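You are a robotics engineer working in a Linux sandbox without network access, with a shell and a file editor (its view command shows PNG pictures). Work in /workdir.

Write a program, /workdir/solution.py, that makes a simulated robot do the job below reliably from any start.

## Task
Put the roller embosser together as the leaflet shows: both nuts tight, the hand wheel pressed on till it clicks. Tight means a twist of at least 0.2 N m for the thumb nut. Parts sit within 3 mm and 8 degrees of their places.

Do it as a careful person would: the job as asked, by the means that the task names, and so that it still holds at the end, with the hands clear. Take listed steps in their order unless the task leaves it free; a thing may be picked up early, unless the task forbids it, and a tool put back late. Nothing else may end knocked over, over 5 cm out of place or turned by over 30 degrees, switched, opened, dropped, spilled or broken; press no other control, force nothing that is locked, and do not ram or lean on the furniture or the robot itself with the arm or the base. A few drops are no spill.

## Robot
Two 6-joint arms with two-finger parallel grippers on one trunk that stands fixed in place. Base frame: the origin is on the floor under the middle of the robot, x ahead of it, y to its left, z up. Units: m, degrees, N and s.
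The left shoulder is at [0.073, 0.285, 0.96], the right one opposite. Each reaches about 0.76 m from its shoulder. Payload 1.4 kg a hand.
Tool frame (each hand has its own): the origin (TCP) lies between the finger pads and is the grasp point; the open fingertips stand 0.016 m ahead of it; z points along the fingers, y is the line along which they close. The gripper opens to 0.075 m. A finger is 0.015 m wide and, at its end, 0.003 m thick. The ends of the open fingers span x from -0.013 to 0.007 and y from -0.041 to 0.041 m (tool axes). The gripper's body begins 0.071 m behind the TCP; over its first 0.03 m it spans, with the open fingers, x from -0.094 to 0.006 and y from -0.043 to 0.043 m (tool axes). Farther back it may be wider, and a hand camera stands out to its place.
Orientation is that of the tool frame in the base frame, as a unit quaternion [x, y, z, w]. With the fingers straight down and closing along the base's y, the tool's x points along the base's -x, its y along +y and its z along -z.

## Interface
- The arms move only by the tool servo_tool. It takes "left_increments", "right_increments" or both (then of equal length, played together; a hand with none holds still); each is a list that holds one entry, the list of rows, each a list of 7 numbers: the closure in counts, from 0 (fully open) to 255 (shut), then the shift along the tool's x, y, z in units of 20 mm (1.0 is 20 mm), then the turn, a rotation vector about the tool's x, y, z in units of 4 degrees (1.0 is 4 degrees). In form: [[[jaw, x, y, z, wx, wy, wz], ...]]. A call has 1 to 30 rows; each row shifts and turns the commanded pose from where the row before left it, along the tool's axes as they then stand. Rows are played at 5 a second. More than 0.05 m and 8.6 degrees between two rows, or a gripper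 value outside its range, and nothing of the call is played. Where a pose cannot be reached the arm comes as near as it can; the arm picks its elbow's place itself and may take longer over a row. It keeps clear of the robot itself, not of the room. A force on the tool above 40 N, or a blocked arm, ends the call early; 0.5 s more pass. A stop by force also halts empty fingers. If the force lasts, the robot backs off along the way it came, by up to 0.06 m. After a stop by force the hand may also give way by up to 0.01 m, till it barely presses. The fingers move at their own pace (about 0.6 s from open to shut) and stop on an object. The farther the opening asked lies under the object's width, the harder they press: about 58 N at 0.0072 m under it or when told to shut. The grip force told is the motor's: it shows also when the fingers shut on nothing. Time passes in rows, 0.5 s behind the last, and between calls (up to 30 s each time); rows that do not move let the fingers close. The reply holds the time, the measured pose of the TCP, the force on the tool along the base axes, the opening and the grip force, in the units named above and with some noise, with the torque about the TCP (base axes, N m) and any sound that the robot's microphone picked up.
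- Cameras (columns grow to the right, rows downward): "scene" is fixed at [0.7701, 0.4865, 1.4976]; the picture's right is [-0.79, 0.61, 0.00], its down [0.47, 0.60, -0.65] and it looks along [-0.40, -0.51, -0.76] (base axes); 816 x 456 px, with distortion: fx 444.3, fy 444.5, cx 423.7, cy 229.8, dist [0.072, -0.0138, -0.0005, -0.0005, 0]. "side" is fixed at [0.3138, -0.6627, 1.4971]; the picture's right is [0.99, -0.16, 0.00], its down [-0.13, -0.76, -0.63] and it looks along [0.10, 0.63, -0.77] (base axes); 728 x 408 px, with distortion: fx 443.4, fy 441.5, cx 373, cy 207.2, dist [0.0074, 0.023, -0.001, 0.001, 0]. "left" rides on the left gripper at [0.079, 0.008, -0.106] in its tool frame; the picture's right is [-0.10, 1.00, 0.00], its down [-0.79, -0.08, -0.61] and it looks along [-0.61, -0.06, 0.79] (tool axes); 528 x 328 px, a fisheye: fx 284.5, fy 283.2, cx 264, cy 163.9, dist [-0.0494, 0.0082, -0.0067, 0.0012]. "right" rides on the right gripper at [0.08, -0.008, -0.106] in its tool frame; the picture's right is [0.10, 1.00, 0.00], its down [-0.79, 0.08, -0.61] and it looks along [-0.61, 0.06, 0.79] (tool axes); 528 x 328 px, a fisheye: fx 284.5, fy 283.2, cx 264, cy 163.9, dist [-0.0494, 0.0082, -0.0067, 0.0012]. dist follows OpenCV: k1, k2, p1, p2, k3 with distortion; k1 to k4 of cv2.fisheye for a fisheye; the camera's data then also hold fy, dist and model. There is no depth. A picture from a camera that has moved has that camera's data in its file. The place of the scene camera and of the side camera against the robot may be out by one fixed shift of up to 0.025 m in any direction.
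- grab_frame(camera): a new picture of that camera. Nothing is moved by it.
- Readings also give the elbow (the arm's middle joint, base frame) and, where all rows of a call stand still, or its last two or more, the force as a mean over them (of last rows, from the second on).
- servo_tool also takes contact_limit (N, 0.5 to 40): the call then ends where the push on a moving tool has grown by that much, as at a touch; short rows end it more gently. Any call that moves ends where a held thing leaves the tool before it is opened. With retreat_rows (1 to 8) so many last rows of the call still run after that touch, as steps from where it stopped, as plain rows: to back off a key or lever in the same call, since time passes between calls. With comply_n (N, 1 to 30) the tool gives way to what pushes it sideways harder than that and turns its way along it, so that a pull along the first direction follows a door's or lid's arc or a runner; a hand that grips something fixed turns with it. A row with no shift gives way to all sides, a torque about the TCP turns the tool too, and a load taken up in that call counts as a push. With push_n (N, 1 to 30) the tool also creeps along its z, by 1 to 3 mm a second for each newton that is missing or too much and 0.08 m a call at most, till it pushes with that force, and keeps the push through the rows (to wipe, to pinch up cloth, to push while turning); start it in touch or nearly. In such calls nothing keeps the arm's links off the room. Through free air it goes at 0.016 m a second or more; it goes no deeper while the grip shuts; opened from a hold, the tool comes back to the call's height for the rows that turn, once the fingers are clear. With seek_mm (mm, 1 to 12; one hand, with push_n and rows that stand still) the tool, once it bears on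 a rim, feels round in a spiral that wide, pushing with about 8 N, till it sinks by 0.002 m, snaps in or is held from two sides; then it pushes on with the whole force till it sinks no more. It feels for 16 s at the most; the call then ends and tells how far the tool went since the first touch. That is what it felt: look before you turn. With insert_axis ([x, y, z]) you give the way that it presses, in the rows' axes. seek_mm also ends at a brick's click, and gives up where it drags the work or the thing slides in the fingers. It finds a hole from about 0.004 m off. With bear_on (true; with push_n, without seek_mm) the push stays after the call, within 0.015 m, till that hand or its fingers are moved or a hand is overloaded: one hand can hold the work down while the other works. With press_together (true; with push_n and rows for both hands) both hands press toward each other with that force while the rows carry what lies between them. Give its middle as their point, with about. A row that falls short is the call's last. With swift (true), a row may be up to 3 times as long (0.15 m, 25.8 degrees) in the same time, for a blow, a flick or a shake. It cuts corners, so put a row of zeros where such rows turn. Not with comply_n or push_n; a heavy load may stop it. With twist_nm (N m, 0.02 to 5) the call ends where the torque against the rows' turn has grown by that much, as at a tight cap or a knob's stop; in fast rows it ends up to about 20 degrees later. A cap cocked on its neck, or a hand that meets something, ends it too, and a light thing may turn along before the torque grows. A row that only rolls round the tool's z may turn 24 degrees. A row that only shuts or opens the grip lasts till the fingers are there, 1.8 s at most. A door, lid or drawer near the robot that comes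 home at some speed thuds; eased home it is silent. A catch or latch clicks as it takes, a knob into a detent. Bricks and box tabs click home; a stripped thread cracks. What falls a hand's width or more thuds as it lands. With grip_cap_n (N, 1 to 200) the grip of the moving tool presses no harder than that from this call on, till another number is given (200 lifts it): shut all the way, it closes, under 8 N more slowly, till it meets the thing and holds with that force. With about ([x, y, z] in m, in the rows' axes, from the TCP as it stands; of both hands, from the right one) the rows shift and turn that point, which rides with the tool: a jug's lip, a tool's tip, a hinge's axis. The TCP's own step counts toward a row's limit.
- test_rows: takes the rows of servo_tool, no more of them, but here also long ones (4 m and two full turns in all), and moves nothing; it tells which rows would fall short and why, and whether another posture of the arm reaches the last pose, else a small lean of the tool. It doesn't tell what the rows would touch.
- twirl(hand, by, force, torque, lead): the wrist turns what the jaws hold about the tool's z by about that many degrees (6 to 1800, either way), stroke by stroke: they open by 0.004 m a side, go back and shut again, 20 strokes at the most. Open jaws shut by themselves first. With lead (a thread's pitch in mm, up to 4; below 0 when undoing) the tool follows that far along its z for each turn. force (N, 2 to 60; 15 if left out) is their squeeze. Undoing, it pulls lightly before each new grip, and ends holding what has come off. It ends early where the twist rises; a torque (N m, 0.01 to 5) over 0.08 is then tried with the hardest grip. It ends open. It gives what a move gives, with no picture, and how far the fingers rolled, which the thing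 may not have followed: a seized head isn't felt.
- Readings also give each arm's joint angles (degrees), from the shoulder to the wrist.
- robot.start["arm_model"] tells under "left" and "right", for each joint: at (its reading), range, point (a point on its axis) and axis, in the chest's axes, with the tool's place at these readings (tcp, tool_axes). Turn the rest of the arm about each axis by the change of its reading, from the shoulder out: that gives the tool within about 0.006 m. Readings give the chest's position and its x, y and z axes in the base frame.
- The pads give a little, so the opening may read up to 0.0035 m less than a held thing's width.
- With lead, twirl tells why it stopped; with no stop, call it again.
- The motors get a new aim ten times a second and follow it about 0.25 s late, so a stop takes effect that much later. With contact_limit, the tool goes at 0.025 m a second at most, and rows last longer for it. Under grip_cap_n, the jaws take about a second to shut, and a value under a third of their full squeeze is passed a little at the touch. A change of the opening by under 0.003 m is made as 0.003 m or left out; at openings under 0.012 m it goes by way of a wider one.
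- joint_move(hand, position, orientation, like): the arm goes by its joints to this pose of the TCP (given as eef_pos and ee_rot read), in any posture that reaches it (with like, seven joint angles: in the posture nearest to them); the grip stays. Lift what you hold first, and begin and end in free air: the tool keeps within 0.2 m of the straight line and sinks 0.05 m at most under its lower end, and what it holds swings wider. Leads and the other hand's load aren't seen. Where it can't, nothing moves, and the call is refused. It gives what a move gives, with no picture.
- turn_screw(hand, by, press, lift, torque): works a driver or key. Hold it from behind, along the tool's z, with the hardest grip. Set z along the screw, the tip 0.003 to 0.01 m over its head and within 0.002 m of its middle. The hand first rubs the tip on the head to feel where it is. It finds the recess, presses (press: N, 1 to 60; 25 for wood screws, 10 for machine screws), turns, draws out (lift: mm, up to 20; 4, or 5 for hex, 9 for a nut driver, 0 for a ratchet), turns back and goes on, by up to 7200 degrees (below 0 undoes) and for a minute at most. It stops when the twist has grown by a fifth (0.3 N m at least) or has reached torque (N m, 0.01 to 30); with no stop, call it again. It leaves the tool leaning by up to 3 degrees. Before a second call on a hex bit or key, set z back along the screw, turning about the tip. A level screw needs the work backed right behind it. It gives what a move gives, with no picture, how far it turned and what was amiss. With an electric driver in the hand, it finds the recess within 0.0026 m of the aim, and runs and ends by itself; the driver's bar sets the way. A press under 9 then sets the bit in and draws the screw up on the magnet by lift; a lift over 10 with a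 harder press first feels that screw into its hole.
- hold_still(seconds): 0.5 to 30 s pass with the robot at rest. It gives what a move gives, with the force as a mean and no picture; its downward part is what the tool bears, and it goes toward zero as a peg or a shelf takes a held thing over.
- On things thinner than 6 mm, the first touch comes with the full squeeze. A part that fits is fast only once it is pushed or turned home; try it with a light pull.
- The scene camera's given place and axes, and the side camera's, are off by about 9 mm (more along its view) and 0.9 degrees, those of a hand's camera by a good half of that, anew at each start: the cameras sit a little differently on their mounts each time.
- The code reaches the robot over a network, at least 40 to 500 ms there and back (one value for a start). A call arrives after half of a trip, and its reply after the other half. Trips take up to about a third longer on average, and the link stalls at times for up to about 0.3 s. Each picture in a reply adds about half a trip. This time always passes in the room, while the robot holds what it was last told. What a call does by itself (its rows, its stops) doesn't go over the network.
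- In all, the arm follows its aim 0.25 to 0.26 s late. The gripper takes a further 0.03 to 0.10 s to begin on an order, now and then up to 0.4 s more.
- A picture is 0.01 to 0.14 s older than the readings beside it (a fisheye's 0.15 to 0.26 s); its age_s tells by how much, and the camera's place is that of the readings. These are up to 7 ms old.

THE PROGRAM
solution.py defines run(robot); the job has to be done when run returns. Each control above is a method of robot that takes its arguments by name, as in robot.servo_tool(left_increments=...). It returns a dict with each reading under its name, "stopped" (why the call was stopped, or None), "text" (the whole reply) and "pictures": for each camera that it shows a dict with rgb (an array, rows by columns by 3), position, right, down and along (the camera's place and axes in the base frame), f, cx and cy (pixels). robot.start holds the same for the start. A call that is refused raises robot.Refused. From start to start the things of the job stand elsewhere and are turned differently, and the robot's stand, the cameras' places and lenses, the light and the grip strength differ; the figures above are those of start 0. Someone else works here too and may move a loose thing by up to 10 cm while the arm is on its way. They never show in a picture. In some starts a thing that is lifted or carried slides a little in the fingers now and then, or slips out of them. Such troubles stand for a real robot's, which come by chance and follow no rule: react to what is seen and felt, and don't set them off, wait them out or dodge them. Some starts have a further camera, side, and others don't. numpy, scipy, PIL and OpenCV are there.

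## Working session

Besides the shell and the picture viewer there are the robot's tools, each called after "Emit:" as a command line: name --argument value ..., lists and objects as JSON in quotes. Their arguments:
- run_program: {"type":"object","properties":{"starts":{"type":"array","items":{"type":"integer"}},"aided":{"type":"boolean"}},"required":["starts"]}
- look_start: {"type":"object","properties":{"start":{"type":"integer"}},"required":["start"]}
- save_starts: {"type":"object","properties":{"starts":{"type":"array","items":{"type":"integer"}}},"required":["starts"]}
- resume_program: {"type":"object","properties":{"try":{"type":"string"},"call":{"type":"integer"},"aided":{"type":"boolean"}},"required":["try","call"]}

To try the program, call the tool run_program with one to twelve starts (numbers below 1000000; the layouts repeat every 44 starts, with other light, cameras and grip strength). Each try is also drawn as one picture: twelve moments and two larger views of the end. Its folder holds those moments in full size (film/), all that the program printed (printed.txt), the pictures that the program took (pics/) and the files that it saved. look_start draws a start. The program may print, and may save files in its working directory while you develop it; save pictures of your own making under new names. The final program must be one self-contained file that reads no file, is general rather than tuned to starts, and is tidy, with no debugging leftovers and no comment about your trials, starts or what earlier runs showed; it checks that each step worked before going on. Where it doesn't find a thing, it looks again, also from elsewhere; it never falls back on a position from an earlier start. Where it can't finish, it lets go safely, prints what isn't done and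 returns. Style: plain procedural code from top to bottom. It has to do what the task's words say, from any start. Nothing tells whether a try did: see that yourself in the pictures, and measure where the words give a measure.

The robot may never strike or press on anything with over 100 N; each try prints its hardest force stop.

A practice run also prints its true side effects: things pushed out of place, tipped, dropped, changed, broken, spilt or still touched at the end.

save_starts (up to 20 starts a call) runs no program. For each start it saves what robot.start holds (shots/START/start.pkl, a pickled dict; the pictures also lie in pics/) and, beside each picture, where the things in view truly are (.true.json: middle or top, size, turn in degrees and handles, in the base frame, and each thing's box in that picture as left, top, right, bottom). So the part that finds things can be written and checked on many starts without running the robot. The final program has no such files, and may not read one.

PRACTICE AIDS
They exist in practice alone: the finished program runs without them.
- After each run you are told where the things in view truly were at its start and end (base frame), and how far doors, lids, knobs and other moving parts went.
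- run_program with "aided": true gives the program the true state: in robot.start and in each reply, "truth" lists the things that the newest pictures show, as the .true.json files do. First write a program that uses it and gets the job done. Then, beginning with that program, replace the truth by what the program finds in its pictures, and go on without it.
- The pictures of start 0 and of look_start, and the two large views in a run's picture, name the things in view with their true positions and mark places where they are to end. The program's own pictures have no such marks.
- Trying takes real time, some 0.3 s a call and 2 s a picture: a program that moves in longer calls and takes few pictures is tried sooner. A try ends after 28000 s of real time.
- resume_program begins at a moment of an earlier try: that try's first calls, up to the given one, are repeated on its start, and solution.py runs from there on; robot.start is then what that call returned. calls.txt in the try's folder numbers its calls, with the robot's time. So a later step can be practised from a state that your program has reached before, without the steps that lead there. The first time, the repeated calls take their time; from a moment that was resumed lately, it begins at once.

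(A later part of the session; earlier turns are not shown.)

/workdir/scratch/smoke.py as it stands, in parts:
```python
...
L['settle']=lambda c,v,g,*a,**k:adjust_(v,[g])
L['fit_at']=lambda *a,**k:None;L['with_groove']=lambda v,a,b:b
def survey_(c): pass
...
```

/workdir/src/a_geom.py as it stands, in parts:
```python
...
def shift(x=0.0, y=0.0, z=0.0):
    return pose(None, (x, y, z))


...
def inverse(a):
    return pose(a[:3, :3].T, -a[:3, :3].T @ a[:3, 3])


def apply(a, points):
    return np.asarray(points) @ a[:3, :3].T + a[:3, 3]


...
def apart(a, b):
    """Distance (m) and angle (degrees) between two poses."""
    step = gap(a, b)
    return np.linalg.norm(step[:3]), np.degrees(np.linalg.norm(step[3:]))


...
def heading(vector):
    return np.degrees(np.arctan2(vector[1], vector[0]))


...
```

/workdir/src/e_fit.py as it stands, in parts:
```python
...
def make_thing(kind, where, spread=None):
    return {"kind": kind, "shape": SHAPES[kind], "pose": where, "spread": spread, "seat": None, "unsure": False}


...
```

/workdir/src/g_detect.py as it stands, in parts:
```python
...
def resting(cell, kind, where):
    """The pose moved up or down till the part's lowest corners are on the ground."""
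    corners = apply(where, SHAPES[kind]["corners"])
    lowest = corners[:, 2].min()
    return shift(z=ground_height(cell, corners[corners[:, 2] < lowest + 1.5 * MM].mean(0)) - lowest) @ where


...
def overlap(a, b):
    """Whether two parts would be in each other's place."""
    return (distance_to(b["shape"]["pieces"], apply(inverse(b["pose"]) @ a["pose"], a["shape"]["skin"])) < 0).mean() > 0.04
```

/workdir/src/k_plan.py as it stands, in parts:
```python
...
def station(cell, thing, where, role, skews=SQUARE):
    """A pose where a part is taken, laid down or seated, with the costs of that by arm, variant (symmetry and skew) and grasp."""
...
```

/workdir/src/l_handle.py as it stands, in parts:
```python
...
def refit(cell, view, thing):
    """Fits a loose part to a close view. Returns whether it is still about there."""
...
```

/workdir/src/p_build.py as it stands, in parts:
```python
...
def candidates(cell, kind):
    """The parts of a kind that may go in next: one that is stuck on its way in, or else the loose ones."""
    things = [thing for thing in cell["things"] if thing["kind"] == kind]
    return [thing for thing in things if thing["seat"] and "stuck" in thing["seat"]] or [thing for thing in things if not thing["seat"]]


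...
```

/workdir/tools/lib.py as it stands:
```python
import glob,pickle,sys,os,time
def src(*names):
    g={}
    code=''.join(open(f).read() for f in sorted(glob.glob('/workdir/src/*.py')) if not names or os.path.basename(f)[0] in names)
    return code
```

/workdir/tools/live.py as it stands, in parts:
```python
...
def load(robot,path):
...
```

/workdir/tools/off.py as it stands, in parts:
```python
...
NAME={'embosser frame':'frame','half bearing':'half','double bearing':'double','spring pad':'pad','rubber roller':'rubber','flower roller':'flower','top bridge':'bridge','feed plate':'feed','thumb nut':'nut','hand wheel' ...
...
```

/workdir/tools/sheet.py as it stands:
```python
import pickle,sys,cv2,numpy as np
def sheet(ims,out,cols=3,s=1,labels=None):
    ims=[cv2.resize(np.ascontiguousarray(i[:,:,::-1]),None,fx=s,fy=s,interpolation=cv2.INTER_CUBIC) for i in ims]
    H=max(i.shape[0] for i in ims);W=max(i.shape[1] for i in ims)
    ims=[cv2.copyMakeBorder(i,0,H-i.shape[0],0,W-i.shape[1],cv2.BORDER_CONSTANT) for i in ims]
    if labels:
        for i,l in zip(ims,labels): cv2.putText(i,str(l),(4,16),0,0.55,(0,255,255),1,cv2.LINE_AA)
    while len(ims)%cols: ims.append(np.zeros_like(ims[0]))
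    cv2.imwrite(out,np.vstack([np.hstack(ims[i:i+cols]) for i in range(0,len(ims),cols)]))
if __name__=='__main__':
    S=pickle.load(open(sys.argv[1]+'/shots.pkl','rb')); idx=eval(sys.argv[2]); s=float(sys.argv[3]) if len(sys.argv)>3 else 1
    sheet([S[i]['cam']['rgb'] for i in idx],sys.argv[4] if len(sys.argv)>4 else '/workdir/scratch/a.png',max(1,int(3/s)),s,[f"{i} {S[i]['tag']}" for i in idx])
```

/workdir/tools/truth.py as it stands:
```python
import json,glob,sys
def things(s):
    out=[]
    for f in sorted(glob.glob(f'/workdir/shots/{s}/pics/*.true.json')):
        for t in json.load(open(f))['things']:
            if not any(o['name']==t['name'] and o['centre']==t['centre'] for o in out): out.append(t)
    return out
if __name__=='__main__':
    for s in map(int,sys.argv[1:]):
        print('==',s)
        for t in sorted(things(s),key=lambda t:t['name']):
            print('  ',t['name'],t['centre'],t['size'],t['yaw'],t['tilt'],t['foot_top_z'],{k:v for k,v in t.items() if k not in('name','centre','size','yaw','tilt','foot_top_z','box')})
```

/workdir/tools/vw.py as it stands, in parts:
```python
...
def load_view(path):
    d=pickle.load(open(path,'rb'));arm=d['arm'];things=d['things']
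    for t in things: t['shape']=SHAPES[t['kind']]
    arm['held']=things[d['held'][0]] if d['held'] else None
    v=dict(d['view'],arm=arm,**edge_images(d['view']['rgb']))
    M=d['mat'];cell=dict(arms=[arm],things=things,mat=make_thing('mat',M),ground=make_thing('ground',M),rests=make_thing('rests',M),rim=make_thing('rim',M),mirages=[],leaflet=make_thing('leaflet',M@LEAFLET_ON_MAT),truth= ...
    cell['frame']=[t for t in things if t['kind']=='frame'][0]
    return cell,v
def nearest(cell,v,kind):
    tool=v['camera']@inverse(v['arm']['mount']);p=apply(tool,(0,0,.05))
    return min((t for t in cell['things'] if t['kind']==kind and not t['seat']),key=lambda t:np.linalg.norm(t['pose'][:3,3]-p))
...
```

```bash
cd /workdir; export OMP_NUM_THREADS=1 OPENBLAS_NUM_THREADS=1; (timeout 550 python scratch/p3.py $(seq 0 21) > scratch/p3a.txt 2>&1 &) ; timeout 550 python scratch/p3.py $(seq 22 43) > scratch/p3b.txt 2>&1; sleep 5; cat scratch/p3a.txt scratch/p3b.txt | cut -c1-260
```

```text
0 [408. -16.] 122 r28/28 0s | haR19 haR15 ruL15 doR4 doR68~ flL14 haR10 haR11 paR9 paR9 brL109*~~ nuR12 nuR12 feR22 whR13 | strokes [180, 180] clamp [ 7.  9. 12.] 5s
1 [441.  44.] 122 l23/23 0s | haR18 haR27 ruL15 doR33 doR134* flL13 haR11 haR17 paR9 paR15 brL15 nuR15 nuR91*~(4s) feR89* whR14 | strokes [135, 180] clamp [ 7.  9. 13.] 11s
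2 [424.   7.] 122 r37/37 0s | haR17 haR21 ruL15 doR4 doR8 flL13 haR10 haR12 paR9 paR13 brL11 nuR12 nuR14 feR22 whR13 | strokes [180, 180] clamp [ 7.  9. 13.] 2s
3 [450. -64.] 122 r9/9 0s | haR18 haR36~ ruL17 doR5 doR20~ flL18 haR10 haR10 paR8 paR10 brL120* nuR12 nuR10 feR84* whR13 | strokes [180, 180] clamp [ 7.  9. 12.] 7s
4 [406.  84.] 122 aside double 4 l28/28 3s | haR19 haR73~~~ ruL15 doR6 doL6 flL13 haR12 haL15 paR9 paL12 brL11 nuR14 nuR15 feR23 whR21 | strokes [180, 180] clamp [ 7.  9. 13.] 5s
5 [406.  84.] 122 aside double 5 l44/44 2s | haR17 haR29 ruL15 doL6 doR11 flL13 haR12 haL15 paR10 paR18 brL9 nuR15 nuR18 feR23 whR21 | strokes [180, 180] clamp [ 7.  9. 13.] 2s
6 [430.  13.] 122 r32/32 0s | haR19 haR24 ruL15 doR6 doL149*~(5s) flL13 haR11 haR13 paR9 paR10 brL10 nuR13 nuR12 feR16 whR13 | strokes [180, 180] clamp [ 7.  9. 13.] 7s
7 [409.  40.] 122 aside double 15 r34/34 3s | haR19 haR24 ruL15 doR4 doR6 flL13 haR11 haR13 paR9 paR11 brL10 nuR12 nuR11 feR22 whR15 | strokes [180, 180] clamp [ 7.  9. 13.] 2s
8 [406. -50.] 122 r25/25 0s | haR16 haR13 ruL16 doR5 doR38~~ flL15 haR10 haR11 paR11 paR30 brL14 nuR10 nuR10 feR13 whR13 | strokes [180, 180] clamp [ 7.  9. 12.] 3s
9 [415.  -4.] 122 r23/23 0s | haR16 haR47~ ruL15 doR5 doR7 flL14 haR10 haR12 paR7 paR12 brL124* nuR12 nuR11 feR73* whR13 | strokes [180, 180] clamp [ 7.  9. 12.] 6s
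10 [438.  48.] 122 aside half 15 l40/42 l4/4 4s | haR18 haR27 ruL15 doL12 doR35~ flL13 haR11 haR16 paR9 paR18 brL25 nuR14 nuR28 feR81* whR18 | strokes [135, 180] clamp [ 7.  9. 13.] 3s
11 [414.  34.] 122 l20/20 0s | haR16 haR23 ruL15 doR6 doL7 flL13 haR11 haR13 paR9 paR44~ brL8 nuR14 nuR14 feR22 whR14 | strokes [180, 180] clamp [ 7.  9. 13.] 4s
12 [450.  56.] 122 aside double 5 l43/54 l13/13 2s | haR19 haR30 ruL15 doR6 doR12 flL13 haR12 haR17 paR11 paR16 brL30 nuR22 nuR27 feR160** whR17 | strokes [135, 180] clamp [ 7.  9. 13.] 4s
13 [404. -43.] 122 aside double 7 r17/17 3s | haR18 haR14 ruL16 doR5 doR10 flL15 haR10 haR11 paR7 paR10 brL18 nuR10 nuR10 feR13 whR13 | strokes [180, 180] clamp [ 7.  9. 12.] 2s
14 [405. 113.] 122 l25/25 0s | haR17 haL23 ruL15 doL7 doR130* flL13 haL13 haL38~ paR10 paR26 brL10 nuR15 nuR22 feR70* whR38 | strokes [180, 180] clamp [ 7.  9. 13.] 7s
15 [406.  84.] 122 r9/9 0s | haR16 haR27 ruL15 doR8 doR67~~~ flL13 haR12 haL15 paR10 paL14 brL16 nuR15 nuR16 feR23 whR21 | strokes [180, 180] clamp [ 7.  9. 13.] 3s
16 [402.  34.] 114 r13/13 0s | haR17 haR82* ruL15 doR6 doL51~ flL13 haR11 haR64* paR8 paR13 brL9 nuR12 nuR13 feR15 whR16 | strokes [180, 180] clamp [ 7.  9. 13.] 9s
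17 [429.  -1.] 122 r34/34 0s | haR17 haR20 ruL15 doR5 doL6 flL14 haR10 haR13 paR8 paR12 brL11 nuR12 nuR12 feR22 whR13 | strokes [180, 180] clamp [ 7.  9. 13.] 2s
18 [416. 108.] 122 l45/45 0s | haR17 haR47 ruL15 doR7 doL25~ flL13 haL13 haL38~ paR15 paR27 brL7 nuR17 nuR21 feR70* whR24 | strokes [180, 180] clamp [ 7.  9. 13.] 8s
19 [402.  84.] 114 l20/20 0s | haR18 haR30 ruL15 doL10 doR50~~~ flL13 haL13 haR65* paL52~~ paR80* brL6 nuR13 nuR16 feR23 whR28 | strokes [180, 180] clamp [11. 10. 13.] 8s
20 [392.   8.] 107 r13/13 0s | haR20 haR76* ruL16 doR6 doR55~ flL13 haR11 haR65* paR7 paR44~~ brL6 nuR10 nuR11 feR12 whR13 | strokes [180, 180] clamp [ 9. 10. 13.] 10s
21 [402.  84.] 114 aside double 6 l42/43 3s | haR25 haL40~ ruL15 doL6 doR11 flL13 haR13 haR66* paR9 paR83*~ brL11 nuR14 nuR22 feR23 whR26 | strokes [180, 180] clamp [ 7.  9. inf] 8s
22 [404. 134.] 122 aside double 5 l31/31 3s | haR18 haL155*~(11s) ruL15 doL6 doR124* flL13 haL13 haL19 paL11 paR77* brL6 nuL17 nuR25 feR69* whL32 | strokes [180, 180] clamp [ 7.  9. 13.] 19s
23 [406.  84.] 122 l36/36 0s | haR19 haR30 ruL15 doR10 doL38 flL13 haR12 haL15 paR9 paL14 brL10 nuR17 nuR25 feR23 whR21 | strokes [180, 180] clamp [ 7.  9. 13.] 3s
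24 [408. -45.] 122 aside double 8 l16/16 2s | haR17 haR143*(9s) ruL16 doR5 doR9 flL15 haR10 haR11 paR8 paR9 brL9 nuR10 nuR10 feR13 whR13 | strokes [180, 180] clamp [ 7.  9. 12.] 11s
25 [402.  -0.] 114 r34/34 0s | haR19 haR16 ruL16 doR10 doR39~~ flL13 haR11 haR65* paR7 paR13 brL7 nuR10 nuR11 feR13 whR13 | strokes [180, 180] clamp [ 7.  9. 13.] 5s
26 [406.  86.] 122 aside double 10 r6/6 3s | haR17 haR54 ruL15 doR6 doR13 flL13 haR12 haL15 paR9 paL13 brL12 nuR15 nuR18 feR24 whR22 | strokes [180, 180] clamp [ 7.  9. 13.] 2s
27 [402.  34.] 114 aside double 5 r29/29 3s | haR19 haR25 ruL15 doR5 doL32~ flL13 haR11 haR64* paR7 paR36~~ brL7 nuR12 nuR12 feR15 whR16 | strokes [180, 180] clamp [ 7.  9. 13.] 5s
28 [450. -66.] 122 r32/32 0s | haR17 haR15 ruL17 doR40~ doR53~~~ flL18 haR10 haR10 paR9 paR10 brL127* nuR22 nuR31 feR84* whR13 | strokes [180, 180] clamp [ 7.  9. 12.] 7s
29 [420.  91.] 122 l24/24 0s | haR17 haR159*~(9s) ruL15 doR6 doL36~~ flL13 haR12 haR17 paR10 paR19 brL17 nuR17 nuR24 feR147** whR20 | strokes [180, 180] clamp [ 7.  9. 13.] 13s
30 [408.  49.] 122 r32/32 0s | haR18 haR27 ruL15 doR7 doR22 flL13 haR11 haR13 paR11 paR13 brL11 nuR13 nuR11 feR22 whR14 | strokes [180, 180] clamp [ 7.  9. 13.] 2s
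31 [435.   9.] 122 aside double 6 l30/30 2s | haR19 haR24 ruL15 doR6 doL6 flL14 haR11 haR12 paR10 paR110*~~ brL17 nuR13 nuR11 feR81* whR13 | strokes [180, 180] clamp [ 7.  9. 13.] 5s
32 [402. 118.] 114 aside double 5 l44/44 3s | haL45~ haR75*(4s) ruL15 doL6 doR22 flL13 haR13 haL34~ paR10 paL17 brL8 nuL12 nuR30 feL27 whL25 | strokes [180, 180] clamp [inf 21. 18.] 8s
33 [407.  12.] 122 l28/28 0s | haR16 haR41~~ ruL15 doR9 doR132*(5s) flL13 haR10 haR13 paR7 paR66* brL14 nuR12 nuR11 feR14 whR13 | strokes [180, 180] clamp [ 7.  9. 12.] 10s
34 [408.   1.] 122 aside double 14 r38/38 3s | haR19 haR15 ruL15 doR6 doR7 flL13 haR10 haR12 paR8 paR13 brL8 nuR12 nuR11 feR22 whR13 | strokes [180, 180] clamp [ 7.  9. 12.] 2s
35 [411.  49.] 122 l40/40 0s | haR17 haR26 ruL15 doR14 doR43 flL13 haR11 haR13 paR11 paR16 brL102*~ nuR13 nuR13 feR22 whR14 | strokes [180, 180] clamp [ 7.  9. 13.] 5s
36 [404. 125.] 122 l37/37 0s | haR17 haR41 ruL15 doR8 doL18 flL13 haL13 haL24 paR14 paL36~~ brL8 nuR17 nuR26 feR69* whL38 | strokes [180, 180] clamp [ 7.  9. 13.] 4s
37 [410.  53.] 122 aside half 7 l29/29 4s | haR18 haR24 ruL15 doR7 doR9 flL13 haR12 haR13 paR11 paR15 brL19 nuR14 nuR31 feR82* whR18 | strokes [180, 180] clamp [ 7.  9. 13.] 4s
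38 [404. -16.] 122 aside double 5 r43/43 3s | haR17 haR15 ruL15 doR7 doL6 flL14 haR10 haR11 paR8 paR76* brL8 nuR11 nuR10 feR13 whR13 | strokes [180, 180] clamp [ 7.  9. 12.] 5s
39 [450.  84.] 122 aside double 7 l34/37 l5/5 3s | haR29 haR64~~ ruL15 doR10 doR133*(5s) flL13 haR16 haR24 paR14 paR25 brL146*~~(5s) nuR23 nuR23 feR160** whR19 | strokes [140, 180] clamp [ 7.  9. 13.] 14s
40 [400.  90.] 114 l43/43 0s | haR17 haR30 ruL15 doR6 doR30 flL13 haR12 haL15 paR10 paR22 brL8 nuR13 nuR19 feR23 whR25 | strokes [180, 180] clamp [12. 10. 13.] 3s
41 [404.  84.] 122 l13/13 0s | haR19 haR190**(13s) ruL15 doL6 doR14 flL13 haR13 haL40~ paR11 paR18 brL9 nuR14 nuR14 feR23 whR22 | strokes [180, 180] clamp [ 7.  9. 13.] 16s
42 [404.  50.] 122 l47/47 0s | haR19 haR30 ruL15 doR5 doR126*(4s) flL13 haR11 haR13 paR12 paR92*~ brL9 nuR13 nuR15 feR22 whR15 | strokes [180, 180] clamp [ 7.  9. 13.] 9s
43 [406. -16.] 122 r13/13 0s | haR19 haR15 ruL15 doR5 doR51 flL14 haR10 haR11 paR7 paR8 brL9 nuR11 nuR10 feR13 whR13 | strokes [180, 180] clamp [ 7.  9. 12.] 2s
```

```bash
cd /workdir; export OMP_NUM_THREADS=1 OPENBLAS_NUM_THREADS=1; for f in a2 e1 e2 e3 e4 e5 e6; do echo "--- $f"; cat scratch/$f.py; done; cat tools/off.py
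```

```text
--- a2
import sys; sys.path[:0]=['/workdir/tools']
from live import *
import live
live.log=lambda *a:print(*a)
cell=load(None,sys.argv[1]);k=int(sys.argv[2]);S=SEATS[k];cell['reply']={'time_s':0}
for t in candidates(cell,S['kind']): print(t['kind'],t['pose'][:3,3]*1000,t['pose'][:3,:3].T.ravel())
p=plan_move(cell,candidates(cell,S['kind']),cell['frame']['pose']@S['pose'])
if p:
    T=grasp_pose(p);a=p['arm'];print('tool',T[:3,3]*1000,'z',T[:3,2],'x',T[:3,0],'tilt',angle_between(T[:3,2],-Z),'joints',np.degrees(read_joints(a,T)),'room',joint_room(a,T))
    for T1 in (T,hover_pose(T)):
        g=apply(T1,gripper_shape(p['opening'])['points'])
        print([(o['kind'],round(1000*distance_to(o['shape']['pieces'],apply(inverse(o['pose']),g)).min(),1)) for o in obstacles(cell,p['thing'])+[cell['ground']] if distance_to(o['shape']['pieces'],apply(inverse(o['pose']),g)).min()<.03])
    print(cell['arms'][1]['error'][:9]*57.3)
--- e1
import sys;sys.path.insert(0,'/workdir/tools')
from vw import *
import re
rng=np.random.default_rng(int(sys.argv[1]))
def feats(cell,v,t):
    others=[o for o in cell['things'] if o is not t]
    e=edges_of(v,t,*visible_outline(v,t,others))
    if e['length'].sum()<30: return None
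    L=e['length']/e['length'].sum()
    def sup(d): return edge_terms(v,dict(e,pixels=e['pixels']+d),2)[2]@L
    ring=[sup(r*np.array([np.cos(a),np.sin(a)])) for r in(4,7) for a in np.arange(8)*np.pi/4+r]
    study_colours(cell,v,t)
    col=rate_pose(v,line_field(v,2),evidence(v,t['kind']),t['kind'],t['pose'],np.zeros((1,3)))
    g=v['ground'];bare=cv2.morphologyEx(g/(g+20),cv2.MORPH_CLOSE,np.ones((1,1)))
    pts=apply(t['pose'],t['shape']['skin'][::5]);px=project(v['lens'],apply(inverse(v['camera']),pts));w=openness(v,px)
    return [e['length'].sum(),sup(0),np.mean(ring),np.max(ring),col[1][0]/(col[2]+.1),sample(bare,px)@w/(w.sum()+1e-6)]
fs=sorted(glob.glob('/workdir/runs/03[4-9]*/*hover*.view'))[int(sys.argv[1])::2];out=[]
for f in fs:
    kind=f.split('_')[-1][:-5];cell,v=load_view(f)
    if not [t for t in cell['things'] if t['kind']==kind and not t['seat']]: continue
    t=nearest(cell,v,kind)
    tr=[u for u in cell['truth'] if NAME.get(u['name'])==kind]
    d=min([np.linalg.norm(t['pose'][:3,3]-u['centre']) for u in tr]+[1])
    x=feats(cell,v,t)
    if x: out.append((f[14:],kind,'pos' if d<.009 else 'neg' if d>.025 else 'off',x))
    if d<.009:
        for k in range(20):
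            a=rng.uniform(0,6.28);g=make_thing(kind,resting(cell,kind,shift(*rng.uniform(.03,.09)*np.array([np.cos(a),np.sin(a),0]))@t['pose']))
            if not any(overlap(g,o) or np.linalg.norm(g['pose'][:3,3]-o['pose'][:3,3])<.035 for o in cell['things']): break
        else: continue
        cell['things'].append(g);refit(cell,v,g);x=feats(cell,v,g)
        if x: out.append((f[14:],kind,'syn',x))
pickle.dump(out,open('/workdir/scratch/hov%s.pkl'%sys.argv[1],'wb'))
--- e2
import pickle,numpy as np
np.set_printoptions(suppress=True,precision=2,linewidth=200)
D=sum([pickle.load(open(f'scratch/hov{k}.pkl','rb')) for k in(0,1)],[])
for kind in 'half double pad nut wheel feed bridge rubber flower'.split():
    for lab in('pos','off','neg','syn'):
        A=np.array([x for f,k,l,x in D if k==kind and l==lab and x[0]>60])
        if not len(A): continue
        q=(0,3,50) if lab=='pos' else (50,90,97,100)
        print('%-7s'%kind,lab,'%3d'%len(A),'sup',np.percentile(A[:,1],q),'-mean',np.percentile(A[:,1]-A[:,2],q),'-max',np.percentile(A[:,1]-A[:,3],q),'col',np.percentile(A[:,4],q),'bare',np.percentile(A[:,5],100-np.array(q)))
--- e3
import sys;sys.path.insert(0,'/workdir/tools')
from live import *
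import json
def tour_views(cell,d,n=14):
    fs=[f[:-4] for f in sorted(glob.glob(d+'/pics/*.png')) if f.endswith(('left.png','right.png'))][4:n]
    return [file_view(cell,f,NEARLY_SHUT) for f in fs]
if __name__=='__main__':
  ims=[]
  for r in sys.argv[1:]:
    d='/workdir/runs/'+r;cell=load(None,d+'/surveyed.pkl');V=tour_views(cell,d)
    for k in(2,5,7):
        v=V[k];align(cell,v);ims.append(drawn(v,[cell['leaflet'],cell['mat']],[],1,.8))
  cv2.imwrite('/workdir/scratch/v.png',np.vstack([np.hstack(ims[i:i+3]) for i in range(0,len(ims),3)])[:,:,::-1])
--- e4
import sys;sys.path.insert(0,'/workdir/tools')
from off import *
import json
ims=[]
for s in range(44):
    cell=truth_cell(s);M=cell['mat']['pose'];p=pickle.load(open(f'/workdir/shots/{s}/start.pkl','rb'))['pictures']
    p=p.get('side') or p['scene']
    g=np.stack(np.meshgrid(np.arange(-.5,.5,.0038),np.arange(.42,.08,-.0038)),-1)
    P=apply(M,np.c_[g[...,1].ravel(),-g[...,0].ravel(),np.full(g[...,0].size,-.009)])
    L=apply(inverse(given_pose(p)),P)
    K=np.array([[p['f'],0,p['cx']],[0,p['fy'],p['cy']],[0,0,1]])
    u=cv2.projectPoints(L,np.zeros(3),np.zeros(3),K,np.array(p['dist'],float))[0].reshape(g.shape)
    im=sample(p['rgb'],u).copy();cv2.putText(im,str(s),(2,12),0,.45,(255,0,0),1)
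    for y in(-.38,.14): cv2.line(im,(int((.5-y)/.0038),60),(int((.5-y)/.0038),72),(0,0,255))
    ims.append(im)
ims+=[ims[0]*0]*4
cv2.imwrite('/workdir/scratch/v.png',np.vstack([np.hstack(ims[i:i+6]) for i in range(0,48,6)])[:,:,::-1])
--- e5
from e3 import *
def feats(cell,V,t):
    ks=best_views(V,t['pose'][:3,3],3);tot=0;S=0;B=0;W=1e-6
    for v in [V[k] for k in ks]:
        e=edges_of(v,t,*visible_outline(v,t,cell['things']))
        if e['length'].sum()>10:
            S=S+np.array([edge_terms(v,dict(e,pixels=e['pixels']+d),2)[2]@e['length'] for d in [0]+[r*np.array([np.cos(a),np.sin(a)]) for r in(4,7) for a in np.arange(8)*np.pi/4+r]]);tot+=e['length'].sum()
        px=project(v['lens'],apply(inverse(v['camera'])@t['pose'],t['shape']['skin'][::5]));w=openness(v,px)
        B+=sample(v['ground']/(v['ground']+20),px)@w;W+=w.sum()
    if not tot: return None
    S/=tot
    return [tot,t['support'],S[0]-S[1:].mean(),S[0]-S[1:].max(),t['colour'],B/W]
out=[]
for d in sorted(glob.glob('/workdir/runs/03[4569]_*'))[int(sys.argv[1])::2]:
    if not os.path.exists(d+'/surveyed.pkl'): continue
    cell=load(None,d+'/surveyed.pkl');V=tour_views(cell,d);All=list(cell['things'])
    for v in V: align(cell,v)
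    for kind in('half','double','pad','nut','wheel','feed'):
        own=[t for t in All if t['kind']==kind];cell['things']=[t for t in All if t['kind']!=kind]
        for v in V: study_colours(cell,v)
        I=[evidence(v,kind) for v in V]
        for n,(place,turns) in enumerate(likely_places(cell,V,I,kind,len(own)+4)):
            t=fit_at(cell,V,I,kind,place,turns,cell['things'],0.02 if kind=='double' else .008)
            if not t or any(overlap(t,o) for o in cell['things']): continue
            dd=min([apart(t['pose'],o['pose'])[0] for o in own]+[1]);x=feats(cell,V,t)
            if x: out.append((d[14:],kind,'pos' if dd<.007 else 'neg' if dd>.03 else 'off',x,n,apply(inverse(cell['mat']['pose']),t['pose'][:3,3])*1000))
    pickle.dump(out,open('/workdir/scratch/far%s.pkl'%sys.argv[1],'wb'))
--- e6
import pickle,numpy as np
np.set_printoptions(suppress=True,precision=2,linewidth=200)
D=sum([pickle.load(open(f'scratch/far{k}.pkl','rb')) for k in(0,1)],[])
for kind in 'half double pad nut wheel feed bridge rubber flower'.split():
    for lab in('pos','off','neg','syn'):
        A=np.array([x for f,k,l,x,*_ in D if k==kind and l==lab and x[0]>60])
        if not len(A): continue
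        q=(0,3,50) if lab=='pos' else (50,90,97,100)
        print('%-7s'%kind,lab,'%3d'%len(A),'sup',np.percentile(A[:,1],q),'-mean',np.percentile(A[:,2],q),'-max',np.percentile(A[:,3],q),'col',np.percentile(A[:,4],q),'bare',np.percentile(A[:,5],100-np.array(q)))
# offline helpers
import sys; sys.path[:0]=['/workdir/tools']
from lib import *
exec(src())
from sheet import sheet
from truth import things as truth_of
np.set_printoptions(suppress=True,precision=2,linewidth=200)
U=np.array([1000]*3+[57.3]*3)
NAME={'embosser frame':'frame','half bearing':'half','double bearing':'double','spring pad':'pad','rubber roller':'rubber','flower roller':'flower','top bridge':'bridge','feed plate':'feed','thumb nut':'nut','hand wheel':'wheel'}
def drawn(view,things,others=None,s=2,g=0.7):
    im=cv2.resize((255*(view['rgb']/255)**g).astype(np.uint8),None,fx=s,fy=s,interpolation=cv2.INTER_CUBIC)
    for t in things:
        e=edges_of(view,t,*visible_outline(view,t,things if others is None else others))
        for u in e['pixels']: cv2.circle(im,(int(((u[0]+.5)*s-.5)*16),int(((u[1]+.5)*s-.5)*16)),8,(0,255,255),-1,cv2.LINE_AA,4)
    return im
def load_survey(path):
    R,A,T=pickle.load(open(path,'rb'))
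    for a in A: a.update(error=usual_error(a),mount=a['given mount'],held=None,beyond=np.zeros(6));a['error weights']=first_error_weights(a)
    V=[]
    for r in R:
        v=dict(r,arm=A[r['hand']=='right'],**edge_images(r['rgb']));v['camera']=expected_camera(v);V.append(v)
    return {'arms':A,'things':[],'fixed':[]},V
def report(cell,s,T=None):
    T=T or truth_of(s);mat=cell['mat'];T0=truth_of(s%44)
    w=[t for t in T0 if t['name']=='hand wheel'][0];M=shift(*w['centre'])@turn(Z,w['yaw']+180)@shift(-.026,.19,-.024);C=M@inverse(mat['pose']);out=[]
    for kind,n in COUNTS.items():
        F=[f for f in cell['things'] if f['kind']==kind];o=kind[:3]
        for f in F:
            c=apply(C@f['pose'],{'frame':(0,0,.056),'rubber':(.0095,0,0)}.get(kind,(0,0,0)))
            t=min((t for t in T if NAME.get(t['name'])==kind),key=lambda t:np.linalg.norm(c-t['centre']));d=np.linalg.norm(c-t['centre'])*1000
            tilt=angle_between(f['pose'][:3,2],Z);dt=abs(tilt-t['tilt'])
            if kind in('rubber','flower','wheel'): dt=0
            if kind=='frame': dt=abs((heading(f['pose'][:3,0])-t['yaw']+180)%360-180)
            if kind in('double','pad','nut'): dt=min(dt,abs(180-tilt-t['tilt']))
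            o+=f" {f['support']*100:.0f}"+(f"!!({d:.0f},{tilt:.0f}|{t['tilt']})" if d>4 or dt>8 else '')
        if len(F)<n: o+=' !!MISSING'
        out.append(o)
    return f"mat {mat['support']:.2f} {gap(M,mat['pose'])[:3]*1000} "+' '.join(out)
def truth_cell(s):
    """a cell with true poses and nominal arms"""
    T=truth_of(s);w=[t for t in T if t['name']=='hand wheel'][0];M=shift(*w['centre'])@turn(Z,w['yaw']+180)@shift(-.026,.19,-.024)
    st=pickle.load(open(f'/workdir/shots/{s}/start.pkl','rb'))
    cell=make_cell(type('R',(),{'start':st}))
    cell['mat']=make_thing('mat',M);cell.update(ground=make_thing("ground",M),rests=make_thing("rests",M),rim=make_thing("rim",M),leaflet=make_thing("leaflet",M@LEAFLET_ON_MAT))
    for t in T:
        k=NAME.get(t['name'])
        if not k: continue
        R=turn(Z,t['yaw']);c=np.array(t['centre'])
        if k in('rubber','flower','wheel'): R=pose(M[:3,:3])@turn(Z,-90)
        elif t['tilt']==180: R=R@turn(X,180)
        elif abs(t['tilt']-90)<3: R=R@turn(Y,90)
        elif t['tilt']>1:
            b=beyond_mat(cell,c);o=M[:3,b.argmax()];o=o*np.sign(o@(c-M[:3,3]));tl=t['tilt']
            R=turn(np.cross(Z,o),min(tl,180-tl))@R@(turn(X,180) if tl>90 else np.eye(4))
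        P=shift(*c)@R@shift(*-np.array({'frame':(0,0,.056),'rubber':(.0095,0,0)}.get(k,(0,0,0))))
        cell['things'].append(make_thing(k,P))
    cell['frame']=[t for t in cell['things'] if t['kind']=='frame'][0]
    return cell
```

```bash
cd /workdir; export OMP_NUM_THREADS=1 OPENBLAS_NUM_THREADS=1; (timeout 500 python scratch/smoke.py 3 0.15 1 d > scratch/o1.txt 2>&1 &); timeout 500 python scratch/smoke.py 12 0.1 2 > scratch/o2.txt 2>&1; sleep 20; tail -8 scratch/o1.txt scratch/o2.txt
```

```text
tail: option used in invalid context -- 8
```

```bash
cd /workdir; export OMP_NUM_THREADS=1 OPENBLAS_NUM_THREADS=1; for f in scratch/o1.txt scratch/o2.txt; do tail -n 8 $f; done; pgrep -af smoke; ls runs/039_start576/*.pkl runs/039_start581/*.pkl runs/039_start587/*.pkl | tr '\n' ' '; cat tools/vw.py
```

```text
[196] FORGET half [ 471. -327.  756.]
[196] SEARCH half [ 0.47 -0.33  0.75] t=149
[200] FORGET half [ 507. -228.  756.]
[200] FORGET pad [ 534. -455.  746.]
[222] FORGET pad [ 537. -347.  755.]
[222] SEARCHED half 0 t=168 [(array([ 507., -228.,  756.]), 180)] true []
[223] END t=170 cpu 26

Not done: lower half bearing, lower half bearing, rubber roller, double bearing, double bearing, flower roller, upper half bearing, upper half bearing, spring pad, spring pad, top bridge, thumb nut, thumb nut, feed plate, hand wheel
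ves 1 rise 10.2 open 33 w 19 skew 0
[314] hover False 0.60 [0. 0. 0. 0. 0. 0.] match 0.60 beyond [-0.  0.  0.  0. -0. -0.]
[314] FORGET half [ 425. -361.  747.]
[314] SEARCH half [ 0.42 -0.36  0.75] t=286
[318] SEARCHED half 0 t=290 [(array([ 425., -361.,  747.]), 0)] true []
[319] END t=291 cpu 36

runs/039_start576/nut508.pkl runs/039_start576/nut604.pkl runs/039_start576/placed.pkl runs/039_start576/room688.pkl runs/039_start576/room692.pkl runs/039_start576/s0.pkl runs/039_start576/s1.pkl runs/039_start576/s10.pkl runs/039_start576/s11.pkl runs/039_start576/s12.pkl runs/039_start576/s13.pkl runs/039_start576/s2.pkl runs/039_start576/s3.pkl runs/039_start576/s4.pkl runs/039_start576/s5.pkl runs/039_start576/s6.pkl runs/039_start576/s7.pkl runs/039_start576/s8.pkl runs/039_start576/s9.pkl runs/039_start576/search302.pkl runs/039_start576/search317.pkl runs/039_start576/search426.pkl runs/039_start576/search462.pkl runs/039_start576/search579.pkl runs/039_start576/search680.pkl runs/039_start576/search684.pkl runs/039_start576/search688.pkl runs/039_start576/search692.pkl runs/039_start576/surveyed.pkl runs/039_start581/nut386.pkl runs/039_start581/nut452.pkl runs/039_start581/placed.pkl runs/039_start581/room690.pkl runs/039_start581/room694.pkl runs/039_start581/s0.pkl runs/039_start581/s1.pkl runs/039_start581/s10.pkl runs/039_start581/s11.pkl runs/039_start581/s12.pkl runs/039_start581/s13.pkl runs/039_start581/s2.pkl runs/039_start581/s3.pkl runs/039_start581/s4.pkl runs/039_start581/s5.pkl runs/039_start581/s6.pkl runs/039_start581/s7.pkl runs/039_start581/s8.pkl runs/039_start581/s9.pkl runs/039_start581/search180.pkl runs/039_start581/search282.pkl runs/039_start581/search339.pkl runs/039_start581/search365.pkl runs/039_start581/search504.pkl runs/039_start581/search682.pkl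 runs/039_start581/search686.pkl runs/039_start581/search690.pkl runs/039_start581/search694.pkl runs/039_start581/surveyed.pkl runs/039_start587/placed.pkl runs/039_start587/room411.pkl runs/039_start587/room415.pkl runs/039_start587/s0.pkl runs/039_start587/s1.pkl runs/039_start587/s2.pkl runs/039_start587/s3.pkl runs/039_start587/search152.pkl runs/039_start587/search233.pkl runs/039_start587/search369.pkl runs/039_start587/search402.pkl runs/039_start587/search407.pkl runs/039_start587/search411.pkl runs/039_start587/search415.pkl runs/039_start587/search49.pkl runs/039_start587/search95.pkl runs/039_start587/surveyed.pkl from off import *
def load_view(path):
    d=pickle.load(open(path,'rb'));arm=d['arm'];things=d['things']
    for t in things: t['shape']=SHAPES[t['kind']]
    arm['held']=things[d['held'][0]] if d['held'] else None
    v=dict(d['view'],arm=arm,**edge_images(d['view']['rgb']))
    M=d['mat'];cell=dict(arms=[arm],things=things,mat=make_thing('mat',M),ground=make_thing('ground',M),rests=make_thing('rests',M),rim=make_thing('rim',M),mirages=[],leaflet=make_thing('leaflet',M@LEAFLET_ON_MAT),truth=d['truth'])
    cell['frame']=[t for t in things if t['kind']=='frame'][0]
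    return cell,v
def nearest(cell,v,kind):
    tool=v['camera']@inverse(v['arm']['mount']);p=apply(tool,(0,0,.05))
    return min((t for t in cell['things'] if t['kind']==kind and not t['seat']),key=lambda t:np.linalg.norm(t['pose'][:3,3]-p))
def true_of(cell,t):
    return min((u for u in cell['truth'] if NAME.get(u['name'])==t['kind']),key=lambda u:np.linalg.norm(t['pose'][:3,3]-u['centre']))
def cut(view,t,things=(),others=None,r=36,s=4):
    u=project(view['lens'],apply(inverse(view['camera']),t['pose'][:3,3][None]))[0]
    return cv2.getRectSubPix(drawn(view,things,others,s),(2*r*s,2*r*s),(float(u[0]*s),float(u[1]*s)))
def label(im,text):
    im=im.copy();cv2.putText(im,text,(2,12),0,.42,(255,255,0),1,cv2.LINE_AA);return im
def grid(ims,cols,name):
    ims=list(ims);ims+= [0*ims[0]]*(-len(ims)%cols)
    cv2.imwrite(name,np.vstack([np.hstack(ims[i:i+cols]) for i in range(0,len(ims),cols)])[:,:,::-1])
```

```bash
cd /workdir; export OMP_NUM_THREADS=1 OPENBLAS_NUM_THREADS=1; sed -i "s|^L\['fit_at'\]=|L['appraise']=lambda v,t,o:t.update(distinct=t['support']-.25,bare=0)\nL['fit_at']=|" scratch/smoke.py
(timeout 500 python scratch/smoke.py 3 0.15 1 d > scratch/o1.txt 2>&1 &); timeout 500 python scratch/smoke.py 12 0.1 2 > scratch/o2.txt 2>&1; sleep 30; for f in scratch/o1.txt scratch/o2.txt; do tail -n 8 $f; done; pgrep -af smoke
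python scratch/a2.py runs/039_start576/room688.pkl 14; python scratch/a2.py runs/039_start581/room690.pkl 14;  python scratch/a2.py runs/039_start587/room411.pkl 4
```

```text
 0.  0. -0.  0.] F [0, 0, 0] T [0, 0, 0.4] w 0.0 
[502] NOTE heard: snap
[502]        lag [ 0.  0.  0.  0. -0.  0.] F [0, 0, 0] T [0, 0, 0.4] w 0.066 
[503] NOTE heard: snap
[503]        lag [ 0.  0.  0.  0. -0.  0.] F [0, 0, 0] T [0, 0, 0.4] w 0.066 
[503] PRESSED True t=401
[504] END t=406 cpu 27

-0.  0. -0. -0.] F [0, 0, 0] T [0, 0, 0.4] w 0.0 
[425] NOTE heard: snap
[425]        lag [ 0.  0. -0.  0. -0. -0.] F [0, 0, 0] T [0, 0, 0.4] w 0.066 
[426] NOTE heard: snap
[426]        lag [ 0.  0. -0.  0. -0. -0.] F [0, 0, 0] T [0, 0, 0.4] w 0.066 
[426] PRESSED True t=358
[427] END t=363 cpu 18

wheel [465.66 -16.54 754.37] [-0. -0.  1. -0. -1. -0.  1. -0.  0.]
PLAN wheel t=0 cpu 4.3 None
wheel [ 522.48 -120.4   754.5 ] [-0.   -0.    1.    0.01 -1.   -0.    1.    0.01  0.  ]
PLAN wheel t=0 cpu 1.1 right cost 95 moves 2 rise 4.6 open 62 w 48 skew 0
tool [ 514.72 -124.96  765.23] z [ 0.55  0.33 -0.77] x [-0.66 -0.39 -0.64] tilt 40.00000001041119 joints [ 19.26  40.87 108.65  -8.91   6.1   -2.69] room 59.16187789304851
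[('frame', np.float64(13.3)), ('rubber', np.float64(8.8)), ('pad', np.float64(15.5)), ('half', np.float64(10.0)), ('half', np.float64(11.7)), ('double', np.float64(10.0)), ('flower', np.float64(7.5)), ('bridge', np.float64(12.6)), ('nut', np.float64(13.8)), ('rests', np.float64(5.2)), ('rim', np.float64(5.6)), ('ground', np.float64(2.1))]
[('frame', np.float64(13.6)), ('rubber', np.float64(20.9)), ('pad', np.float64(10.3)), ('half', np.float64(10.7)), ('half', np.float64(23.8)), ('double', np.float64(13.6)), ('flower', np.float64(11.1)), ('bridge', np.float64(7.8)), ('nut', np.float64(14.3)), ('rests', np.float64(29.9))]
[ 0.08  0.45 -0.07  0.03  1.24 -5.6   0.4   0.06  1.18]
double [629.85  12.62 747.59] [ 0.   -0.   -1.   -0.82 -0.57 -0.   -0.57  0.82 -0.  ]
PLAN double t=0 cpu 4.2 left cost 145 moves 2 rise 5.2 open 54 w 32 skew 17
tool [622.95  19.02 760.65] z [ 0.52 -0.39 -0.76] x [-0.59  0.49 -0.65] tilt 40.23861672647579 joints [-24.83  74.36  42.61  25.13  -8.73  13.07] room 6.60632945996719
[('frame', np.float64(21.9)), ('rim', np.float64(5.7)), ('leaflet', np.float64(5.8)), ('ground', np.float64(4.4))]
[]
[ 0.22  0.56  0.11  3.03 -1.26 -1.28  0.31  0.28  1.12]
```

```bash
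cd /workdir; export OMP_NUM_THREADS=1 OPENBLAS_NUM_THREADS=1; cat > scratch/g1.py <<'E'
import sys; sys.path[:0]=['/workdir/tools']
from live import *
import live
live.log=lambda *a:print(*a)
cell=load(None,sys.argv[1]);k=int(sys.argv[2]);S=SEATS[k];cell['reply']={'time_s':0}
F=cell['frame']['pose'];print(F[:3,3]*1000,heading(F[:3,0]))
for t in candidates(cell,S['kind']):
    print(apply(inverse(F),t['pose'][:3,3])*1000, apply(inverse(cell['mat']['pose']),t['pose'][:3,3])*1000)
    st=station(cell,t,t['pose'],'take');print(np.isfinite(st['costs']).sum())
E
python scratch/g1.py runs/039_start576/room688.pkl 14; ls runs/039_start576/ | tail -30 | tr '\n' ' '; ls runs/039_start576/film runs/039_start576/pics | tail -20
```

```text
[404.94  85.21 746.49] 123.40208252000532
[-118.37    5.33    7.88] [  15.09 -114.9     7.63]
57
pics placed.pkl printed.txt room688.pkl room692.pkl s0.pkl s1.pkl s10.pkl s11.pkl s12.pkl s13.pkl s2.pkl s3.pkl s4.pkl s5.pkl s6.pkl s7.pkl s8.pkl s9.pkl search302.pkl search317.pkl search426.pkl search462.pkl search579.pkl search680.pkl search684.pkl search688.pkl search692.pkl solution.py surveyed.pkl 722_right.json
722_right.png
724_right.json
724_right.png
737_right.json
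737_right.png
739_right.json
739_right.png
741_right.json
741_right.png
743_right.json
743_right.png
745_right.json
745_right.png
747_right.json
747_right.png
749_right.json
749_right.png
751_right.json
751_right.png
```

```bash
cd /workdir; export OMP_NUM_THREADS=1 OPENBLAS_NUM_THREADS=1; cat > scratch/g2.py <<'E'
import sys;sys.path.insert(0,'/workdir/tools')
from vw import *
rng=np.random.default_rng(int(sys.argv[1]))
fs=sorted(glob.glob('/workdir/runs/03[4-9]*/*hover*.view'))[int(sys.argv[1])::2];out=[]
last={}
ap=appraise
def appraise(v,t,o): ap(v,t,o);last.update(t)
def row(): return [last['seen'],last['support'],last['distinct'],last['bare']]
for f in fs:
    kind=f.split('_')[-1][:-5];cell,v=load_view(f)
    if not [t for t in cell['things'] if t['kind']==kind and not t['seat']]: continue
    t=nearest(cell,v,kind)
    tr=[u for u in cell['truth'] if NAME.get(u['name'])==kind]
    off=(.0095,0,0) if kind=='rubber' else (0,0,0)
    dist=lambda t:min([np.linalg.norm(apply(t['pose'],off)-u['centre']) for u in tr]+[1])
    d=dist(t);cam=v['camera'];p0=t['pose']
    t['pose']=shift(*rng.normal(size=2)*.002)@t['pose'];t['unsure']=False
    r=refit(cell,v,t)
    out.append((f[14:],kind,'pos' if d<.011 else 'neg' if d>.025 else 'off',r,row(),apart(p0,t['pose'])))
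    t['pose']=p0
    if d<.011 and SHAPES[kind]['radius']<.04:
        for k in range(20):
            a=rng.uniform(0,6.28);g=make_thing(kind,resting(cell,kind,shift(*rng.uniform(.03,.09)*np.array([np.cos(a),np.sin(a),0]))@t['pose']))
            if not any(overlap(g,o) or np.linalg.norm(g['pose'][:3,3]-o['pose'][:3,3])<.035 for o in cell['things']): break
        else: continue
        cell['things'].append(g);v['camera']=cam;r=refit(cell,v,g)
        out.append((f[14:],kind,'syn',r,row(),(dist(g),0)))
    pickle.dump(out,open('/workdir/scratch/hov%s.pkl'%sys.argv[1],'wb'))
E
ls runs/03[4-9]*/*hover*.view | wc -l
(timeout 560 python scratch/g2.py 0 > scratch/o1.txt 2>&1 &); timeout 560 python scratch/g2.py 1 > scratch/o2.txt 2>&1; sleep 10; cat scratch/o1.txt scratch/o2.txt; pgrep -af g2.py
cat > scratch/g3.py <<'E'
import pickle,numpy as np,collections
np.set_printoptions(suppress=True,precision=2,linewidth=200)
D=sum([pickle.load(open(f'scratch/hov{k}.pkl','rb')) for k in(0,1)],[])
print(sorted(collections.Counter((d[2],d[3]) for d in D).items()))
for f,k,l,r,x,a in D:
    if (l=='pos')!=bool(r) or l=='pos' and (a[0]>.003 or a[1]>6 and k not in('nut','wheel','rubber','flower')): print(f,l,r,np.array(x),'%.1f %.0f'%(a[0]*1000,a[1]))
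E
python scratch/g3.py
```

```text
627
Traceback (most recent call last):
  File "/workdir/scratch/g2.py", line 19, in <module>
    out.append((f[14:],kind,'pos' if d<.011 else 'neg' if d>.025 else 'off',r,row(),apart(p0,t['pose'])))
                                                                              ~~~^^
  File "/workdir/scratch/g2.py", line 8, in row
    def row(): return [last['seen'],last['support'],last['distinct'],last['bare']]
                       ~~~~^^^^^^^^
KeyError: 'seen'
Traceback (most recent call last):
  File "/workdir/scratch/g2.py", line 19, in <module>
    out.append((f[14:],kind,'pos' if d<.011 else 'neg' if d>.025 else 'off',r,row(),apart(p0,t['pose'])))
                                                                              ~~~^^
  File "/workdir/scratch/g2.py", line 8, in row
    def row(): return [last['seen'],last['support'],last['distinct'],last['bare']]
                       ~~~~^^^^^^^^
KeyError: 'seen'Traceback (most recent call last):
  File "/workdir/scratch/g3.py", line 4, in <module>
    print(sorted(collections.Counter((d[2],d[3]) for d in D).items()))
                 ~~~~~~~~~~~~~~~~~~~^^^^^^^^^^^^^^^^^^^^^^^^
    self.update(iterable, **kwds)
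    ~~~~~~~~~~~^^^^^^^^^^^^^^^^^^
    _count_elements(self, iterable)
    ~~~~~~~~~~~~~~~^^^^^^^^^^^^^^^^
TypeError: unhashable type: 'list'
```

```bash
cd /workdir; export OMP_NUM_THREADS=1 OPENBLAS_NUM_THREADS=1; sed -i 's/^def appraise(v,t,o): ap(v,t,o);last.update(t)/def appraise(v,t,o): ap(v,t,o);last.update(t)\nimport off as O;O.appraise=appraise/' scratch/g2.py
(timeout 560 python scratch/g2.py 0 > scratch/o1.txt 2>&1 &); timeout 560 python scratch/g2.py 1 > scratch/o2.txt 2>&1; sleep 10; cat scratch/o1.txt scratch/o2.txt; pgrep -af g2.py; python scratch/g3.py
```

```text
[(('neg', False), 44), (('neg', np.True_), 6), (('off', False), 6), (('off', np.True_), 2), (('pos', False), 17), (('pos', np.True_), 552), (('syn', False), 418), (('syn', np.True_), 11)]
034_start17/136_hover_double.view syn True [189.25   0.32   0.09   0.01] 84.5 0
035_start3/134_hover_double.view syn True [357.32   0.33   0.16   0.81] 68.8 0
036_start176/150_hover_double.view pos True [365.11   0.66   0.2    0.07] 3.6 4
036_start176/150_hover_double.view syn True [623.2    0.34   0.18   0.82] 76.1 0
036_start420/191_hover_double.view syn True [202.89   0.58   0.32   0.51] 82.7 0
036_start569/269_hover_pad.view syn True [203.97   0.5    0.12   0.28] 37.7 0
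039_start583/161_hover_double.view neg True [555.94   0.36   0.04   0.36] 4.6 18
039_start591/136_hover_double.view off True [535.04   0.44   0.17   0.61] 0.6 1
039_start598/150_hover_double.view syn True [131.03   0.36   0.03   0.78] 72.2 0
039_start598/283_hover_half.view pos False [0.  0.  0.  0.5] 5.8 0
039_start598/295_hover_half.view pos False [0.  0.  0.  0.5] 3.3 0
039_start598/307_hover_half.view pos False [0.  0.  0.  0.5] 6.8 0
039_start598/319_hover_half.view pos False [0.  0.  0.  0.5] 0.8 0
039_start598/331_hover_half.view pos False [0.  0.  0.  0.5] 4.8 0
039_start598/343_hover_half.view pos False [0.  0.  0.  0.5] 2.6 0
039_start598/355_hover_half.view pos False [0.  0.  0.  0.5] 1.1 0
039_start598/367_hover_half.view pos False [0.  0.  0.  0.5] 2.2 0
034_start43/220_hover_pad.view syn True [75.85  0.87  0.7   0.03] 99.4 0
035_start39/498_hover_nut.view syn True [135.26   0.55   0.28   0.77] 76.0 0
036_start152/154_hover_double.view pos False [504.45   0.56  -0.01   0.11] 1.6 4
036_start176/160_hover_double.view off True [433.4    0.48   0.26   0.72] 6.6 2
036_start86/313_hover_pad.view syn True [245.67   0.44   0.26   0.25] 30.4 0
039_start583/1042_hover_wheel.view neg True [326.1    0.44   0.15   0.13] 5.9 10
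039_start583/770_hover_wheel.view neg True [337.74   0.3    0.09   0.21] 17.0 34
039_start583/838_hover_wheel.view neg True [324.74   0.43   0.18   0.15] 4.4 7
039_start583/906_hover_wheel.view neg True [322.31   0.43   0.14   0.14] 5.6 7
039_start583/974_hover_wheel.view neg True [325.5    0.44   0.17   0.15] 5.0 7
039_start584/161_hover_double.view syn True [420.92   0.41   0.18   0.84] 90.7 0
039_start598/277_hover_half.view pos False [0.  0.  0.  0.5] 2.7 0
039_start598/289_hover_half.view pos False [0.  0.  0.  0.5] 2.2 0
039_start598/301_hover_half.view pos False [0.  0.  0.  0.5] 2.3 0
039_start598/313_hover_half.view pos False [0.  0.  0.  0.5] 1.8 0
039_start598/325_hover_half.view pos False [0.  0.  0.  0.5] 2.8 0
039_start598/337_hover_half.view pos False [0.  0.  0.  0.5] 0.9 0
039_start598/349_hover_half.view pos False [0.  0.  0.  0.5] 1.0 0
039_start598/361_hover_half.view pos False [0.  0.  0.  0.5] 1.4 0
039_start599/026_hover_double.view syn True [398.43   0.41   0.11   0.55] 78.3 0
```

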